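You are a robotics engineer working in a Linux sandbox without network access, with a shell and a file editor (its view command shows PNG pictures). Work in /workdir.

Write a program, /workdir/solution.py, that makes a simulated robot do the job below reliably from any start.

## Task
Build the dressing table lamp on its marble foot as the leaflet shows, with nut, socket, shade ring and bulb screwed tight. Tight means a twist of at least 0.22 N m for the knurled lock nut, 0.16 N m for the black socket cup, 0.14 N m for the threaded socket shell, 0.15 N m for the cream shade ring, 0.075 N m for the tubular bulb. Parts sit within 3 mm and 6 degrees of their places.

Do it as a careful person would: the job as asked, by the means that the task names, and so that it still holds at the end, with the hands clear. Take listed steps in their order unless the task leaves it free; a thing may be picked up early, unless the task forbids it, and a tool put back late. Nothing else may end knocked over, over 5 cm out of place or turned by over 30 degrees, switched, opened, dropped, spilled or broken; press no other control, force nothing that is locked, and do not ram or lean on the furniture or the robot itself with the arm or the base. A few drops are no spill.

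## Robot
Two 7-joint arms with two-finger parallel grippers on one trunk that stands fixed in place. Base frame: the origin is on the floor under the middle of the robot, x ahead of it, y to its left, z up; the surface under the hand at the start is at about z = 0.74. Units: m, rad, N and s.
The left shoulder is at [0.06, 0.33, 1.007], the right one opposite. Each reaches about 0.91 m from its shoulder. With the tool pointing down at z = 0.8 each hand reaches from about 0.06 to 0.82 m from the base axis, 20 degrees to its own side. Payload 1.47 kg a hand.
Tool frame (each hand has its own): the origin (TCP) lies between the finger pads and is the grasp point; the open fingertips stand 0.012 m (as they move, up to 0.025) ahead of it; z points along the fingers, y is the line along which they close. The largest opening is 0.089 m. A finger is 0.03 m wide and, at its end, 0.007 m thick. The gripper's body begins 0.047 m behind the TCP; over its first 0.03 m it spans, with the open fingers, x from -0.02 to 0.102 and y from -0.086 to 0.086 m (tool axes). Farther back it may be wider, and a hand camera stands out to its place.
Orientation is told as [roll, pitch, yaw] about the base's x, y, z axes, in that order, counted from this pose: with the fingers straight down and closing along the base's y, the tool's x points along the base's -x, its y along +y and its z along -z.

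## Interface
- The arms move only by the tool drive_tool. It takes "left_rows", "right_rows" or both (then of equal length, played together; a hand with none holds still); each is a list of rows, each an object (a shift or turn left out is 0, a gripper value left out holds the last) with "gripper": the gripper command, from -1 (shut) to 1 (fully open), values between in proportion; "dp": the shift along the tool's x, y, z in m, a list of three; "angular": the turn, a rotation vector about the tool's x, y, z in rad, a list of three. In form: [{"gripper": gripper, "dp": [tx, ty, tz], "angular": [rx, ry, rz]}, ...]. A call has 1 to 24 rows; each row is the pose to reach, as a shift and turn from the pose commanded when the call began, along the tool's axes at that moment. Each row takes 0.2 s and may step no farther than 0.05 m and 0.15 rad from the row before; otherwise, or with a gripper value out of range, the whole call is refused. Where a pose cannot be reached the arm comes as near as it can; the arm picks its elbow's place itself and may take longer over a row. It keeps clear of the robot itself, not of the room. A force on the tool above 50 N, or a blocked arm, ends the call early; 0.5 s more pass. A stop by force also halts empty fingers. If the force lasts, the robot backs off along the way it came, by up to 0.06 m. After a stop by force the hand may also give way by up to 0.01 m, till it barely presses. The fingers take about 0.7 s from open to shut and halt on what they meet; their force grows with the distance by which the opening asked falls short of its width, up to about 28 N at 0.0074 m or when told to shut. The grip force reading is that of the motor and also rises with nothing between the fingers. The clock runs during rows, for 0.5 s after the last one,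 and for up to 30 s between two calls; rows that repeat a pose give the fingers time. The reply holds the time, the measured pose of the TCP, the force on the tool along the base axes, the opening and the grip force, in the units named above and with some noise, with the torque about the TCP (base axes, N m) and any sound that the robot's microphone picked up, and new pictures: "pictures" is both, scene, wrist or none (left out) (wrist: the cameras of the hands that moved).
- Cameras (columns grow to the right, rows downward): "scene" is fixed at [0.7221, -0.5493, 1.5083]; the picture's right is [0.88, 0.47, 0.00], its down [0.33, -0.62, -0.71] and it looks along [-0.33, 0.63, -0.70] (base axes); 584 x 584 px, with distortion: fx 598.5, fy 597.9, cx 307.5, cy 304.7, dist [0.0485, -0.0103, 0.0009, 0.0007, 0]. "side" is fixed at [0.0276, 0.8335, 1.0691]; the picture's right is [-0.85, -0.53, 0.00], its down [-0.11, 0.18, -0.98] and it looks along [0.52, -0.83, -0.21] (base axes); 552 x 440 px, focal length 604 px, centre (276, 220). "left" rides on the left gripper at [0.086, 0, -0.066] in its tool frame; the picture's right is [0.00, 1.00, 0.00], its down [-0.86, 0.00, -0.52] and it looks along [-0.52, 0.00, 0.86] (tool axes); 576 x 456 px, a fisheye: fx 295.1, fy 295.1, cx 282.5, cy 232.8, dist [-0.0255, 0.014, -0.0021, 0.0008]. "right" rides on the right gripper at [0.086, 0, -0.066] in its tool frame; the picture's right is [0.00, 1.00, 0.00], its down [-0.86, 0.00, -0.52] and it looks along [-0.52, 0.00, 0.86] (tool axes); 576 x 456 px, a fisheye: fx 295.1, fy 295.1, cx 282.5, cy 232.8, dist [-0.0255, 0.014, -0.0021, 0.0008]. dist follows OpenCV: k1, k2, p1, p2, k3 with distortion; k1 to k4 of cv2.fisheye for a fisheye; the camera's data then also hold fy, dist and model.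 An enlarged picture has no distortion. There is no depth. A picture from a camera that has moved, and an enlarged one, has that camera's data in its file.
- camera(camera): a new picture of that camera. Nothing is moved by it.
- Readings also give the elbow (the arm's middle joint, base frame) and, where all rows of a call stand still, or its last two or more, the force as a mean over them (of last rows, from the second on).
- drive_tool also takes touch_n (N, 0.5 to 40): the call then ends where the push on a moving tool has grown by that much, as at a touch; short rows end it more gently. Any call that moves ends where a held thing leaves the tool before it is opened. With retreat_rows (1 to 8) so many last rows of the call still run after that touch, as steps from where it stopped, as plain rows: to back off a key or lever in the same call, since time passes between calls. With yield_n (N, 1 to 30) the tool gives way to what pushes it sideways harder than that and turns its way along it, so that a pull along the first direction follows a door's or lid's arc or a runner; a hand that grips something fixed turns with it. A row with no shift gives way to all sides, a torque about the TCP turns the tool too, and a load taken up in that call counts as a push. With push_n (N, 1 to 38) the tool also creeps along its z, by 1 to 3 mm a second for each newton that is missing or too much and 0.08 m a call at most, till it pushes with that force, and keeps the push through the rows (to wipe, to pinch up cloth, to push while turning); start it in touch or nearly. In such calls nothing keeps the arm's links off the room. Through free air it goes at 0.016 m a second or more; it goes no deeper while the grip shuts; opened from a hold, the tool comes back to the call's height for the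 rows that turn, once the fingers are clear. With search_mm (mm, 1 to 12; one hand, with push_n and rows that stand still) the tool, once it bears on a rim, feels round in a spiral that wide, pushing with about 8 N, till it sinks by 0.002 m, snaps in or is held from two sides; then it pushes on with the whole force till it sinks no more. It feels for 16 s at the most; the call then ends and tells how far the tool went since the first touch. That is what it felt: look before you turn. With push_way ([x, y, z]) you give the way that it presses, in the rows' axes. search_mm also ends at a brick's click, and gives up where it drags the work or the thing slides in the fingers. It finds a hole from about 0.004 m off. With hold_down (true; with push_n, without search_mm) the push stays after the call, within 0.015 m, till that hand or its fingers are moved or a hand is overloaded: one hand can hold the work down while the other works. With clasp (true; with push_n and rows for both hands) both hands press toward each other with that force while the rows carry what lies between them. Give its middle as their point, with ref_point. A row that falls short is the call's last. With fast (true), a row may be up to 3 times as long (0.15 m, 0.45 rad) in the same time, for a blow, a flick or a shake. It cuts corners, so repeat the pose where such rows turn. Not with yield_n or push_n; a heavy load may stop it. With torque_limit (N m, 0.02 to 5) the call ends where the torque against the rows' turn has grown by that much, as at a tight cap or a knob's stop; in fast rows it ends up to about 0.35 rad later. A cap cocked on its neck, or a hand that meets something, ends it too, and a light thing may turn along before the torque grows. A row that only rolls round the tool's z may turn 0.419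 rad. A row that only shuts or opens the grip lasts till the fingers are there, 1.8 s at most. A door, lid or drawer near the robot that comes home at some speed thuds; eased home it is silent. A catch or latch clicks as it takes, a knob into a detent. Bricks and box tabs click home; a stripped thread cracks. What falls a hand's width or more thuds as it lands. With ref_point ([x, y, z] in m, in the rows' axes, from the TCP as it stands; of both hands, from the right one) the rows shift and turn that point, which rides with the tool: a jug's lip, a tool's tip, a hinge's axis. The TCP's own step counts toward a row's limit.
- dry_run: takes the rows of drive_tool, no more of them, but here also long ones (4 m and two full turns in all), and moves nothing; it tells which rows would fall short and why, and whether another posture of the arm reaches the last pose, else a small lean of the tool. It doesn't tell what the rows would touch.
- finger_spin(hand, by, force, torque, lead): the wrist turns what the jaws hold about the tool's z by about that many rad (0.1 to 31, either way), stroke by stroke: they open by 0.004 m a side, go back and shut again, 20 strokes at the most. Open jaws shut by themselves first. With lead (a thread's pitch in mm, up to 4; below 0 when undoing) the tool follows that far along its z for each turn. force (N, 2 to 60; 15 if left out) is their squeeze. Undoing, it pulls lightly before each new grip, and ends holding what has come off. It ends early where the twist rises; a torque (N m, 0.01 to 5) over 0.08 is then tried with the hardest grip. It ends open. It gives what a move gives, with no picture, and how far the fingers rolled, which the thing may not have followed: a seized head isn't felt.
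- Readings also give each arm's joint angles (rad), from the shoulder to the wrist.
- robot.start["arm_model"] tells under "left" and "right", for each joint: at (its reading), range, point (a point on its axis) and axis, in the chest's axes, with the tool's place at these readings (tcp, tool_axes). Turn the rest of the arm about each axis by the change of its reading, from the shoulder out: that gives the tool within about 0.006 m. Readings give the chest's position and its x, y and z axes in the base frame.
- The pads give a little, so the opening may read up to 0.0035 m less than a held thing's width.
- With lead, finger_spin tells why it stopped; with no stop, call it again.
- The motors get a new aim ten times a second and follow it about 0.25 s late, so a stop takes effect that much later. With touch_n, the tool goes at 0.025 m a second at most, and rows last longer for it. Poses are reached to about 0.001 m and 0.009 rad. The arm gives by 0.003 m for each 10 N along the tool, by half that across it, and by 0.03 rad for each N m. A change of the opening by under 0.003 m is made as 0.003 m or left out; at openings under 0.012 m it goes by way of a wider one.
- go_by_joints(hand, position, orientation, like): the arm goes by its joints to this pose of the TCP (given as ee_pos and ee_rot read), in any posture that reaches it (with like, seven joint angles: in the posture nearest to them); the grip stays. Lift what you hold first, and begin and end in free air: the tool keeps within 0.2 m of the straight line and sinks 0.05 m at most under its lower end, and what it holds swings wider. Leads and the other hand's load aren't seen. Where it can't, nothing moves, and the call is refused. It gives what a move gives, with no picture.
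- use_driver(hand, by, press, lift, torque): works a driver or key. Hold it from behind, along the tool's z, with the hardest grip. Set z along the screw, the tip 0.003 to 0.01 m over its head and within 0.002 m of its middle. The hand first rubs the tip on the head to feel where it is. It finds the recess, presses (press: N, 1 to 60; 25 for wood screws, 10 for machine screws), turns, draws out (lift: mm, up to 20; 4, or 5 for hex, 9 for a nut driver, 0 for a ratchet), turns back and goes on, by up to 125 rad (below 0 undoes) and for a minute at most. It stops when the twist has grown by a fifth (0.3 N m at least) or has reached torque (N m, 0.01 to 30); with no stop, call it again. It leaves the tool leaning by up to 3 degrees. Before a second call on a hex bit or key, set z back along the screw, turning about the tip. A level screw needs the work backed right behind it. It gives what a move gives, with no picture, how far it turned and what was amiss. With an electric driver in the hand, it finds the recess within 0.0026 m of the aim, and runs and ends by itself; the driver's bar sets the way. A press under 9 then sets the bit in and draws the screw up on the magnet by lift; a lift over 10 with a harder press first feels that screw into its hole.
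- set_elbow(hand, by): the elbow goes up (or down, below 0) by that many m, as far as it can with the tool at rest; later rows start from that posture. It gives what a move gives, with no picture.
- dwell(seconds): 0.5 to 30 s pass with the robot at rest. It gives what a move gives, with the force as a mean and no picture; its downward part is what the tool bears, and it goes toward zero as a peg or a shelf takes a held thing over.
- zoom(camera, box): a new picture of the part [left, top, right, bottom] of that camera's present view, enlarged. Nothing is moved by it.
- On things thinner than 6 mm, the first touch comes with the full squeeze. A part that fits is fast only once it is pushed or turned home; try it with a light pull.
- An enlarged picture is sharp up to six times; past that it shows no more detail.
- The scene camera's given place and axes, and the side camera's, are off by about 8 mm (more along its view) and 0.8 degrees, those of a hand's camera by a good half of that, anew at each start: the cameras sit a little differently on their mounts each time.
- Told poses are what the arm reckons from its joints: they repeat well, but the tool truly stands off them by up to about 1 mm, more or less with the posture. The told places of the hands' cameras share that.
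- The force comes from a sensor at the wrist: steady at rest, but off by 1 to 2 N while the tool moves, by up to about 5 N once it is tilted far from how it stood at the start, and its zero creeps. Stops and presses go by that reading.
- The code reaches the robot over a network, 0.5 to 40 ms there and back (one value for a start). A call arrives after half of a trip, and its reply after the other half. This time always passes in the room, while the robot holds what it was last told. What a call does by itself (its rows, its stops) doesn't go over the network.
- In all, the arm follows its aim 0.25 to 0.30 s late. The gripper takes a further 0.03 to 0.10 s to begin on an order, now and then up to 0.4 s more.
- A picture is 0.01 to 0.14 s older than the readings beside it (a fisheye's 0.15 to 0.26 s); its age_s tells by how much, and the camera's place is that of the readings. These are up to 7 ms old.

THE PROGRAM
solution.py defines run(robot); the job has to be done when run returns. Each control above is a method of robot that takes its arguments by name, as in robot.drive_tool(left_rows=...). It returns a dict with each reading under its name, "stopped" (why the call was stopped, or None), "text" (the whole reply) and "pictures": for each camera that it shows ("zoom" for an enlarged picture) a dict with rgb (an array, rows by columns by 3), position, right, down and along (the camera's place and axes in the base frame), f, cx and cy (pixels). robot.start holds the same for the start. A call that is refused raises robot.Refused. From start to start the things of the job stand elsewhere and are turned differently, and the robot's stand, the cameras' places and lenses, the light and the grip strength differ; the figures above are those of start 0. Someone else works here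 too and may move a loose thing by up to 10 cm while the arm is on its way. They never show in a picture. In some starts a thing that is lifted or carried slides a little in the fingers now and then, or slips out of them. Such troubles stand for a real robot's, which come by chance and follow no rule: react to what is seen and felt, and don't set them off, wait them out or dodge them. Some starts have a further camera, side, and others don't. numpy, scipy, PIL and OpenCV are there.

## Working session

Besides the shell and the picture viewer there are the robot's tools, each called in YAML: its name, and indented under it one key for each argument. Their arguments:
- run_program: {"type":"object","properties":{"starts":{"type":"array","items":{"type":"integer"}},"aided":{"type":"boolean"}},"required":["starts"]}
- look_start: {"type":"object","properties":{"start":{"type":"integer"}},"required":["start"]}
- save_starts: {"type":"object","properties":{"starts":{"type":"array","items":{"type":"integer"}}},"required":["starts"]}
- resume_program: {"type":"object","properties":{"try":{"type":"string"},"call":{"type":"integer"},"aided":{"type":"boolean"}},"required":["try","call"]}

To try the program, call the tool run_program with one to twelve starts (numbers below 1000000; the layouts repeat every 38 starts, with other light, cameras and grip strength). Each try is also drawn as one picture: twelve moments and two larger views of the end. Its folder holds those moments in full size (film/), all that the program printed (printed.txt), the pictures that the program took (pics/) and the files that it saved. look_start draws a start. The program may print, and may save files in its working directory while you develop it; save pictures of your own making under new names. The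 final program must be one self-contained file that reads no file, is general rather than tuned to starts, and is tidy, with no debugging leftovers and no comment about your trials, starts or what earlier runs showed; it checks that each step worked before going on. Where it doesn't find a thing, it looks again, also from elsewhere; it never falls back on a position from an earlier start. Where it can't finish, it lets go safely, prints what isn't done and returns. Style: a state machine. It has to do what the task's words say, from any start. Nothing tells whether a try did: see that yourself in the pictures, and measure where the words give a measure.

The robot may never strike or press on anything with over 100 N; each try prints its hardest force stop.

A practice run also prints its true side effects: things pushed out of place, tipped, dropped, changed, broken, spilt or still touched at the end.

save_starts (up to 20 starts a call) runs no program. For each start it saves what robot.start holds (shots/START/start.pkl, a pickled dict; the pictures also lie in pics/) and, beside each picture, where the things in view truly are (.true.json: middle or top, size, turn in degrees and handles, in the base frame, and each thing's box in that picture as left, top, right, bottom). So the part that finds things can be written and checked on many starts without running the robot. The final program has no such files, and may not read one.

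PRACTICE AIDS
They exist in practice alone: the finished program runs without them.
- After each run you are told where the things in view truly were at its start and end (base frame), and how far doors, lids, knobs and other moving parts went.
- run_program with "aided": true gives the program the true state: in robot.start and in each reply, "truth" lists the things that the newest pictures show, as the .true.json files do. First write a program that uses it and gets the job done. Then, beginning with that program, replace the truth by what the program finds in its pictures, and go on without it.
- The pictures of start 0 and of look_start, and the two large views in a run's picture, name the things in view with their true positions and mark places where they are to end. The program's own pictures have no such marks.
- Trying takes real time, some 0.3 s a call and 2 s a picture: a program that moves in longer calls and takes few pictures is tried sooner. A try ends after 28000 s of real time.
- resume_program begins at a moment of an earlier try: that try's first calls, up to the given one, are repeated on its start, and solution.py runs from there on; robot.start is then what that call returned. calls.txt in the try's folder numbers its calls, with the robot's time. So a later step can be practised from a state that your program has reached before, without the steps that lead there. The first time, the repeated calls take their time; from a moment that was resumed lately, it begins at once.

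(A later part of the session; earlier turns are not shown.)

View /workdir/dev/m1.png

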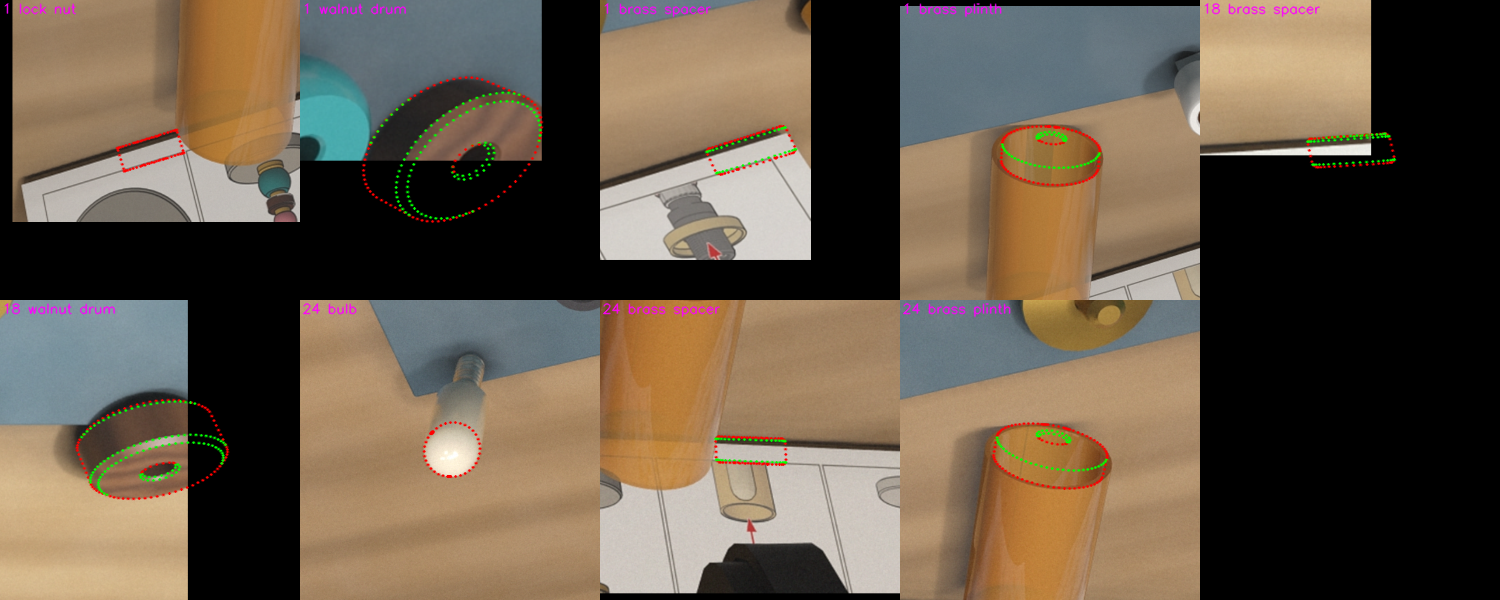

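```bash
cd /workdir && ls -la src dev && wc -l src/*.py
```

```text
dev:
total 948
drwxr-xr-x 3 agent agent   4096 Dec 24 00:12 .
drwxr-xr-x 9 agent agent   4096 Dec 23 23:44 ..
-rw-r--r-- 1 agent agent   2468 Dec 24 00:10 S.py
drwxr-xr-x 2 agent agent   4096 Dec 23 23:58 __pycache__
-rw-r--r-- 1 agent agent    159 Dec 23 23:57 build.py
-rw-r--r-- 1 agent agent    850 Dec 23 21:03 cam.py
-rw-r--r-- 1 agent agent   2201 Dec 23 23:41 collect1.py
-rw-r--r-- 1 agent agent    867 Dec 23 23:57 collect2.py
-rw-r--r-- 1 agent agent   4098 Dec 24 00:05 collect3.py
-rw-r--r-- 1 agent agent   1981 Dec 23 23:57 devlog.py
-rw-r--r-- 1 agent agent 848940 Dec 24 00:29 m1.png
-rw-r--r-- 1 agent agent    664 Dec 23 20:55 mont.py
-rw-r--r-- 1 agent agent   4214 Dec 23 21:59 mot.py
-rw-r--r-- 1 agent agent    486 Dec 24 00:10 rec.py
-rw-r--r-- 1 agent agent    804 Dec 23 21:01 stats.py
-rw-r--r-- 1 agent agent    620 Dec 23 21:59 t1.py
-rw-r--r-- 1 agent agent    600 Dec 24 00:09 t10.py
-rw-r--r-- 1 agent agent   1251 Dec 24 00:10 t11.py
-rw-r--r-- 1 agent agent   1412 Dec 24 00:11 t12.py
-rw-r--r-- 1 agent agent   1168 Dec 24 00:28 t13.py
-rw-r--r-- 1 agent agent    427 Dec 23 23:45 t2.py
-rw-r--r-- 1 agent agent    655 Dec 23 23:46 t3.py
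-rw-r--r-- 1 agent agent    686 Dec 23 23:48 t4.py
-rw-r--r-- 1 agent agent    611 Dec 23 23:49 t5.py
-rw-r--r-- 1 agent agent    458 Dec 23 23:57 t6.py
-rw-r--r-- 1 agent agent   1081 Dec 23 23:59 t7.py
-rw-r--r-- 1 agent agent   1116 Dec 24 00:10 t8.py
-rw-r--r-- 1 agent agent    712 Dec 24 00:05 t9.py

src:
total 72
drwxr-xr-x 2 agent agent  4096 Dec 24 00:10 .
drwxr-xr-x 9 agent agent  4096 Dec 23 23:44 ..
-rw-r--r-- 1 agent agent  4711 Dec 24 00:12 a_base.py
-rw-r--r-- 1 agent agent 14894 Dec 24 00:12 b_parts.py
-rw-r--r-- 1 agent agent  4264 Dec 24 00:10 c_sight.py
-rw-r--r-- 1 agent agent  6679 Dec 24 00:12 c_tell.py
-rw-r--r-- 1 agent agent 10970 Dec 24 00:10 d_arm.py
-rw-r--r-- 1 agent agent  5771 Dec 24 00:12 e_bench.py
-rw-r--r-- 1 agent agent   756 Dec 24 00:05 f_plans.py
  139 src/a_base.py
  291 src/b_parts.py
   95 src/c_sight.py
  135 src/c_tell.py
  248 src/d_arm.py
  122 src/e_bench.py
   18 src/f_plans.py
 1048 total
```

```bash
cd /workdir && cat src/a_base.py src/b_parts.py
```

```text
"""Builds the dressing table lamp with two arms and their hand cameras."""
from dataclasses import dataclass, field
from functools import cached_property, lru_cache
from itertools import islice, product

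import cv2
import numpy as np
from scipy import ndimage
from scipy.spatial.transform import Rotation

UP = np.array([0.0, 0.0, 1.0])
TOOL_DOWN = np.diag([-1.0, 1.0, -1.0])
FULL_GAP = 0.089
TABLE_Z = 0.74
MAT_Z = TABLE_Z + 0.009


class Trouble(Exception):
    """A step did not work out and may be tried again."""


class GiveUp(Exception):
    """The job cannot be finished."""


# ---------------------------------------------------------------- geometry

def unit(v):
    v = np.asarray(v, float)
    return v / np.maximum(np.linalg.norm(v, axis=-1, keepdims=True), 1e-12)


def turn(rotvec):
    return cv2.Rodrigues(np.asarray(rotvec, float))[0]


def turn_between(a, b):
    """Rotation vector that takes the frame a to the frame b, in a's axes."""
    return Rotation.from_matrix(a.T @ b).as_rotvec()


def wrap(angle, period=2 * np.pi):
    return (angle + period / 2) % period - period / 2


def heading(yaw):
    return np.array([np.cos(yaw), np.sin(yaw), 0.0])


def frame_about(axis, towards=(1.0, 0.0, 0.0)):
    """A frame with z along axis and x as near to towards as it can be."""
    x = np.asarray(towards, float) - np.dot(towards, axis) * axis
    if np.linalg.norm(x) < 1e-6:
        x = np.cross(axis, (0.3, 0.9, 0.1))
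    x = unit(x)
    return np.stack([x, np.cross(axis, x), axis], axis=1)


def tool_frame(yaw, lean=0.0):
    """Tool axes with a level closing line; a positive lean lowers the camera's side."""
    return turn(UP * yaw) @ turn((0, -lean, 0)) @ TOOL_DOWN


def tip_reach(gap):
    """How far the fingertips stand ahead of the TCP: they swing on a linkage."""
    return np.sqrt(0.055 ** 2 - (gap / 2 - 0.009) ** 2) - 0.0295


@dataclass
class Pose:
    """A tool pose. The yaw is not wrapped, so it also tells how the wrist is wound."""
    p: np.ndarray
    yaw: float
    lean: float = 0.0

    @property
    def R(self):
        return tool_frame(self.yaw, self.lean)

    def shifted(self, by):
        return Pose(self.p + by, self.yaw, self.lean)

    def at_height(self, z):
        return self.shifted(UP * (z - self.p[2]))

    def backed(self, by):
        return self.shifted(-by * self.R[:, 2])

    def towards(self, other, s):
        return Pose(self.p + s * (other.p - self.p), self.yaw + s * (other.yaw - self.yaw),
                    self.lean + s * (other.lean - self.lean))


class View:
    """A picture with its camera; error is the mount's shift and turn in the camera's axes."""

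    def __init__(self, picture, error, hand=None, cast=0.0):
        self.rgb = picture.get("rgb")
        self.cast = cast
        self.blockers = [hand] if hand else []
        self.told_p = np.asarray(picture["position"], float)
        axes = np.stack([picture["right"], picture["down"], picture["along"]], axis=1)
        self.told_R = Rotation.from_matrix(axes).as_matrix()
        self.f = np.array([picture["f"], picture.get("fy", picture["f"])], float)
        self.c = np.array([picture["cx"], picture["cy"]], float)
        self.fisheye = picture["dist"] if picture.get("model") == "fisheye" else None
        self.correct(error)

    def correct(self, error):
        self.p = self.told_p + self.told_R @ error[:3]
        self.R = self.told_R @ turn(error[3:])

    @cached_property
    def tones(self):
        """Smoothed logarithmic colours, so that edges count alike in light and shade."""
        return cv2.GaussianBlur(np.log(self.rgb.astype(np.float32) + 25), (0, 0), 0.9)

    def project(self, points):
        d = (np.asarray(points) - self.p) @ self.R
        if self.fisheye is None:
            return d[..., :2] / np.maximum(d[..., 2:], 1e-6) * self.f + self.c
        r = np.linalg.norm(d[..., :2], axis=-1, keepdims=True) + 1e-12
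        a = np.arctan2(r, d[..., 2:])
        bent = a * np.polyval(np.r_[self.fisheye[::-1], 1.0], a * a)
        return d[..., :2] / r * bent * self.f + self.c

    def contains(self, pixels, margin=0):
        size = np.array(self.rgb.shape[1::-1]) - 1
        inside = np.all((pixels >= margin) & (pixels <= size - margin), axis=-1)
        if self.fisheye is not None:
            inside &= np.linalg.norm(pixels - self.c, axis=-1) < self.f[0]
        return inside

    def shows(self, points, others=()):
        """Which points are in the picture, and behind neither the hand nor the other things."""
        shown = self.contains(self.project(points), 3)
        for blocker in [*self.blockers, *others]:
            shown[shown] = ~blocker.blocks(points[shown], self.p)
        return shown


# ---------------------------------------------------------------- shapes of the things

class Shape:
    """A turned shape: an outline of (radius, height) in mm, anticlockwise, and maybe a square.

    The square is (half width, low, high) in mm: a peg, or a socket's mouth if low == high.
    The shape's own frame has its origin on the axis at half its height.
    """

    CELL = 0.0004

    def __init__(self, name, colour, outline, square=None, symmetric=False):
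        self.name, self.colour, self.symmetric = name, colour, symmetric
        self.outline = np.array(outline, float) / 1000
        self.radius, self.height = self.outline.max(axis=0)
        self.outline[:, 1] -= self.height / 2
        self.square = square and np.array(square) / 1000 - [0, self.height / 2, self.height / 2]
        self.size = np.hypot(self.radius, self.height / 2)
        run = np.roll(self.outline, -1, axis=0) - self.outline
        self.normals = unit(run[:, ::-1] * [1, -1])
        self.sharp = np.sum(self.normals * np.roll(self.normals, 1, axis=0), axis=1) < 0.82
        self.solid = self._raster()
        around = np.linspace(0, 2 * np.pi, 36, endpoint=False)
        rings = [self._at(r, z, around) for r, z in self.outline]
        self.pieces = [np.vstack(pair) for pair in zip(rings, rings[1:] + rings[:1])]
        if self.square is not None:
            half, low, high = self.square
            corners = np.pi / 4 + np.arange(4) * np.pi / 2
            self.corners = [self._at(half * np.sqrt(2), z, corners) for z in (low, high)]
            self.pieces.append(np.vstack(self.corners))
            rings += self.corners
        self.points = np.vstack(rings)

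    @staticmethod
    def _at(r, z, angle):
        return np.stack(np.broadcast_arrays(r * np.cos(angle), r * np.sin(angle), z), axis=-1)

    def _raster(self):
        solid = np.zeros((int(self.height / self.CELL) + 5, int(self.radius / self.CELL) + 5),
                         np.uint8)
        cells = (self.outline + [0, self.height / 2]) / self.CELL + [0, 2]
        cv2.fillPoly(solid, [np.round(cells * 8).astype(np.int32)], 1, shift=3)
        return cv2.erode(solid, np.ones((3, 3), np.uint8)) > 0

    def blocks(self, points, eye):
        """Which points it hides from the eye."""
        way = unit(eye - points)
        hidden = np.linalg.norm(np.cross(points, way), axis=1) < self.size
        points, way = points[hidden], way[hidden]
        start = np.maximum(-np.sum(points * way, axis=1, keepdims=True) - self.size, 0.0008)
        steps = start + np.arange(0, 2 * self.size, 0.0007)
        walk = points[:, None] + steps[..., None] * way[:, None]
        rows = np.round((walk[..., 2] + self.height / 2) / self.CELL + 2).astype(int)
        columns = np.round(np.hypot(walk[..., 0], walk[..., 1]) / self.CELL).astype(int)
        hidden[hidden] = self.solid[np.clip(rows, 0, len(self.solid) - 1),
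                                    np.minimum(columns, self.solid.shape[1] - 1)].any(axis=1)
        return hidden

    def edges(self, eye, spacing):
        """Points on the edges seen from eye: places, directions, and which lie on an outline."""
        places, directions, outer = [], [], []

        def line(a, b, is_outer):
            n = int(np.linalg.norm(b - a) / spacing + 0.5)
            places.append(a + (np.arange(n)[:, None] + 0.5) / max(n, 1) * (b - a))
            directions.append(np.tile(unit(b - a), (n, 1)))
            outer.append(np.full(n, is_outer))

        far, side = np.hypot(eye[0], eye[1]) + 1e-9, np.arctan2(eye[1], eye[0])
        for i, (r, z) in enumerate(self.outline):
            (nr, nz), end = self.normals[i], self.outline[(i + 1) % len(self.outline)]
            grazing = (nr * r - nz * (eye[2] - z)) / (nr * far) if abs(nr) > 1e-6 else 2.0
            if abs(grazing) < 1 and nr > 0:
                for angle in side + np.arccos(grazing) * np.array([1, -1]):
                    line(self._at(r, z, angle), self._at(*end, angle), True)
            angle = side + np.linspace(0, 2 * np.pi, int(2 * np.pi * r / spacing), endpoint=False)
            facing = [n[0] * (far * np.cos(angle - side) - r) + n[1] * (eye[2] - z) > 0
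                      for n in self.normals[[i - 1, i]]]
            rim = facing[0] != facing[1]
            keep = rim | (facing[0] & self.sharp[i])
            places.append(self._at(r, z, angle[keep]))
            directions.append(self._at(1, 0, angle[keep] + np.pi / 2))
            outer.append(rim[keep])
        if self.square is not None:
            low, high = self.corners
            is_peg = self.square[1] < self.square[2]
            flanks = [(low[i - 1] + low[i])[:2] @ (eye - low[i])[:2] > 0 for i in range(4)]
            end_seen = eye[2] < self.square[1] or not is_peg
            for i in range(4):
                if flanks[i] or end_seen:
                    line(low[i - 1], low[i], flanks[i] != end_seen or not is_peg)
                if flanks[i] or flanks[(i + 1) % 4]:
                    line(low[i], high[i], flanks[i] != flanks[(i + 1) % 4])
        places, directions, outer = map(np.concatenate, (places, directions, outer))
        seen = ~self.blocks(places, eye)
        return places[seen], directions[seen], outer[seen]


def bored(wall, bore):
    """An outline made of an outer wall, from bottom to top, and a countersunk bore."""
    top = wall[-1][1]
    return [(bore + 0.9, 0), *wall, (bore + 0.9, top), (bore, top - 0.9), (bore, 0.9)]


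def tube(bore, radius, height):
    return [(bore, 0), (radius, 0), (radius, height), (bore, height)]


def barrel(radius, height):
    rise = np.arcsin(height / 2 / radius) * np.linspace(-1, 1, 9)
    return [(radius * np.cos(a), height / 2 + radius * np.sin(a)) for a in rise]


def bevelled(radius, height, bevel):
    return [(radius - bevel, 0), (radius, bevel), (radius, height - bevel), (radius - bevel, height)]


FOOT = Shape("marble foot", "white", [(0, 0), (70, 0), (70, 23), (67, 26), (5, 26), (5, 151.5),
                                      (3.7, 153), (0, 153)])
PLINTH = Shape("brass plinth", "brass", bored([(21, 0), (21, 8), (12, 12)], 5.4))
BALL = Shape("teal ball", "teal", bored(barrel(26, 36), 5.4), symmetric=True)
SPACER = Shape("brass spacer", "brass", bored(bevelled(12.5, 10, 0.9), 5.4), symmetric=True)
DRUM = Shape("walnut drum", "walnut", bored(bevelled(22, 18, 2), 5.4), symmetric=True)
BEAD = Shape("pink bead", "pink", bored(barrel(18, 22), 5.4), symmetric=True)
NUT = Shape("lock nut", "steel", tube(5.5, 13.3, 10), symmetric=True)
CUP = Shape("socket cup", "black", [(5.9, 0), (12, 0), (12, 8), (16, 8), (16, 18), (12, 18),
                                    (12, 24), (0, 24), (0, 10), (5.2, 10)], square=(6.4, 24, 24))
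CORE = Shape("porcelain core", "white", [(0, 13), (10.5, 13), (10.5, 39.7), (6.3, 40), (6.3, 25),
                                         (0, 25)], square=(6, 0, 13))
SHELL = Shape("socket shell", "black", [(12.7, 0), (16, 0), (16, 10), (13.2, 10), (13.1, 36),
                                        (8.2, 36), (8.2, 33), (11.3, 33), (11.3, 6), (12.7, 6)])
DISH = Shape("gallery dish", "brass", [(14.3, 0), (28, 0), (28, 10), (25.5, 10), (25.5, 3),
                                       (14.3, 3)])
RING = Shape("shade ring", "white", tube(14, 19.6, 19), symmetric=True)
BULB = Shape("bulb", "white", [(0, 0), (4.7, 0), (5.7, 2), (5.7, 21), (11, 30), (11, 58),
                               (10, 62.2), (7.5, 65.5), (4, 67.5), (0, 68)])
CHIMNEY = Shape("glass chimney", "amber", tube(22, 24, 85), symmetric=True)
CROWN = Shape("brass crown", "brass", [(0, 0), (19.5, 0), (21, 1.5), (21, 7), (25, 7), (25, 9.5),
                                       (7, 14), (7, 25), (4, 28), (0, 28)])
WIDE_STAND = Shape("wide stand", "beech", tube(9, 16.1, 11), symmetric=True)
SLIM_STAND = Shape("slim stand", "beech", tube(6.5, 13, 15), symmetric=True)


@dataclass(eq=False)
class Thing:
    """A shape at a place: p is its middle, R its axes, match how well the pictures bear it out."""
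    shape: Shape
    p: np.ndarray
    R: np.ndarray = field(default_factory=lambda: np.eye(3))
    match: float = 0.0

    @property
    def axis(self):
        """Its upward axis; either end may count as the top of a symmetric thing."""
        return self.R[:, 2] * (-1 if self.shape.symmetric and self.R[2, 2] < 0 else 1)

    @property
    def tilt(self):
        return np.arccos(np.clip(self.axis[2], -1, 1))

    @property
    def points(self):
        return self.p + self.shape.points @ self.R.T

    @property
    def pieces(self):
        """Sets of points whose convex hulls make it up."""
        return [self.p + piece @ self.R.T for piece in self.shape.pieces]

    def carried(self, tool):
        """Where it is in the room, if it is given in the frame of a tool at that pose."""
        return Thing(self.shape, tool.p + tool.R @ self.p, tool.R @ self.R, self.match)

    def seen_from(self, tool):
        return Thing(self.shape, (self.p - tool.p) @ tool.R, tool.R.T @ self.R, self.match)

    def moved(self, shift=0.0, rotvec=(0, 0, 0)):
        return Thing(self.shape, self.p + shift, turn(rotvec) @ self.R, self.match)

    def edges(self, view, spacing):
        places, directions, outer = self.shape.edges((view.p - self.p) @ self.R, spacing)
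        return self.p + places @ self.R.T, directions @ self.R.T, outer

    def overlaps(self, other):
        slim = [min(thing.shape.radius, thing.shape.height / 2) for thing in (self, other)]
        return np.linalg.norm(self.p - other.p) < max(sum(slim), 0.018)

    def blocks(self, points, eye):
        return self.shape.blocks((points - self.p) @ self.R, (eye - self.p) @ self.R)

    def cover(self, view):
        """The pixels that it covers, holes included."""
        mask = np.zeros(view.rgb.shape[:2], np.uint8)
        for piece in self.pieces:
            pixels = np.clip(view.project(piece), -4000, 4000)
            cv2.fillConvexPoly(mask, cv2.convexHull(np.round(pixels).astype(np.int32)), 1)
        return mask > 0


# ---------------------------------------------------------------- fitting shapes to edges

class EdgeTrace:
    """What a picture shows across each edge of a thing, within reach (m) to either side."""

    def __init__(self, thing, view, reach, others=()):
        places, directions, outer = thing.edges(view, max(0.0012, thing.shape.size / 22))
        pixels = view.project(places)
        keep = view.shows(places, others)
        self.share_seen = keep.mean()
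        self.places, pixels = places[keep], pixels[keep]
        along = view.project(self.places + 1e-4 * directions[keep]) - pixels
        self.scale = view.f[0] / np.linalg.norm(thing.p - view.p)
        self.weight = (np.where(outer[keep], 1.0, 0.5)
                       * np.minimum(np.linalg.norm(along, axis=1) / (0.5e-4 * self.scale), 1.0))
        along = unit(along)
        normal = along[:, ::-1] * [1, -1]
        self.slope = np.stack([np.sum((view.project(self.places + 1e-4 * e) - pixels) * normal, 1)
                               for e in np.eye(3)], axis=1) / (1e-4 * self.scale)
        grain = max(0.7, 0.00012 * self.scale)
        steps = grain * np.arange(-int(reach * self.scale / grain) - 3,
                                  int(reach * self.scale / grain) + 4)
        self.offsets = steps[2:-2] / self.scale
        self.strength = np.zeros((len(pixels), len(self.offsets)))
        self.peaks = np.zeros_like(self.strength) + self.offsets
        if len(pixels):
            self._read(view, pixels[:, None] + steps[:, None] * normal[:, None],
                       2 * grain * along[:, None])

    def _read(self, view, grid, along):
        left, middle, right = (
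            cv2.remap(view.tones, (grid + k * along).astype(np.float32), None, cv2.INTER_LINEAR,
                      borderMode=cv2.BORDER_REPLICATE) for k in (-1, 0, 1))
        tones = (left + middle + right) / 3
        step = np.linalg.norm(tones[:, 2:] - tones[:, :-2], axis=2)
        skew = np.linalg.norm(right - left, axis=2)[:, 2:-2] / 2
        before, at, after = step[:, :-2], step[:, 1:-1], step[:, 2:]
        crest = (at >= before) & (at > after)
        self.strength = crest * at ** 2 / (at ** 2 + 0.05 ** 2 + 2 * skew ** 2)
        bend = np.minimum(before - 2 * at + after, -1e-6)
        self.peaks += crest * (before - after) / (2 * bend) * (self.offsets[1] - self.offsets[0])

    def pull(self, moved, width):
        """For each edge point, where the picture's edge lies, and how much that counts."""
        near = self.strength ** 2 * np.exp(-0.5 * ((self.peaks - moved[:, None]) / width) ** 2)
        total = near.sum(axis=1) + 1e-9
        return (near * self.peaks).sum(axis=1) / total, self.weight * total / (total + 0.3)

    def match(self, width=0.0005):
        if not len(self.weight):
            return 0.0
        near = self.strength * np.exp(-0.5 * (self.peaks / width) ** 2)
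        return float(np.average(near.max(axis=1), weights=self.weight + 1e-9)
                     * min(1.0, self.share_seen / 0.4))


def fit(thing, views, reach=0.004, slack=(0.02,) * 3 + (0.5,) * 3, axes=np.eye(3), others=(),
        mount_error=None):
    """Moves the thing till its edges lie on those in the views.

    slack tells how far it may well shift along and turn about the given axes.
    With mount_error, that array is fitted too, and the views are corrected by it.
    """
    spread = np.r_[slack, [] if mount_error is None else [0.01] * 3 + [0.02] * 3]
    stiffness, gone = (0.0008 / spread) ** 2, np.zeros(len(spread))
    widths = [w for w in (0.004, 0.002, 0.001) if w < reach] + [0.0005, 0.0003]
    for width in widths:
        traces = [EdgeTrace(thing, view, 3 * width, others) for view in views]
        slopes = []
        for trace, view in zip(traces, views):
            columns = [trace.slope @ axes, np.cross(trace.places - thing.p, trace.slope) @ axes]
            if mount_error is not None:
                columns += [-trace.slope @ view.R,
                            -np.cross(trace.places - view.p, trace.slope) @ view.R]
            slopes.append(np.hstack(columns))
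        jac, x = np.vstack(slopes), np.zeros(len(spread))
        for _ in range(8):
            pulls = [trace.pull(slope @ x, width) for trace, slope in zip(traces, slopes)]
            goal, weight = (np.concatenate(column) for column in zip(*pulls))
            hold = stiffness * (width / 0.0005)
            x = np.linalg.solve(jac.T @ (weight[:, None] * jac) + np.diag(hold),
                                jac.T @ (weight * goal) - hold * gone)
        gone += x
        thing = thing.moved(axes @ x[:3], axes @ x[3:6])
        if mount_error is not None:
            mount_error += x[6:]
            for view in views:
                view.correct(mount_error)
    thing.match = np.mean([EdgeTrace(thing, view, 0.0015, others).match() for view in views])
    return thing
```

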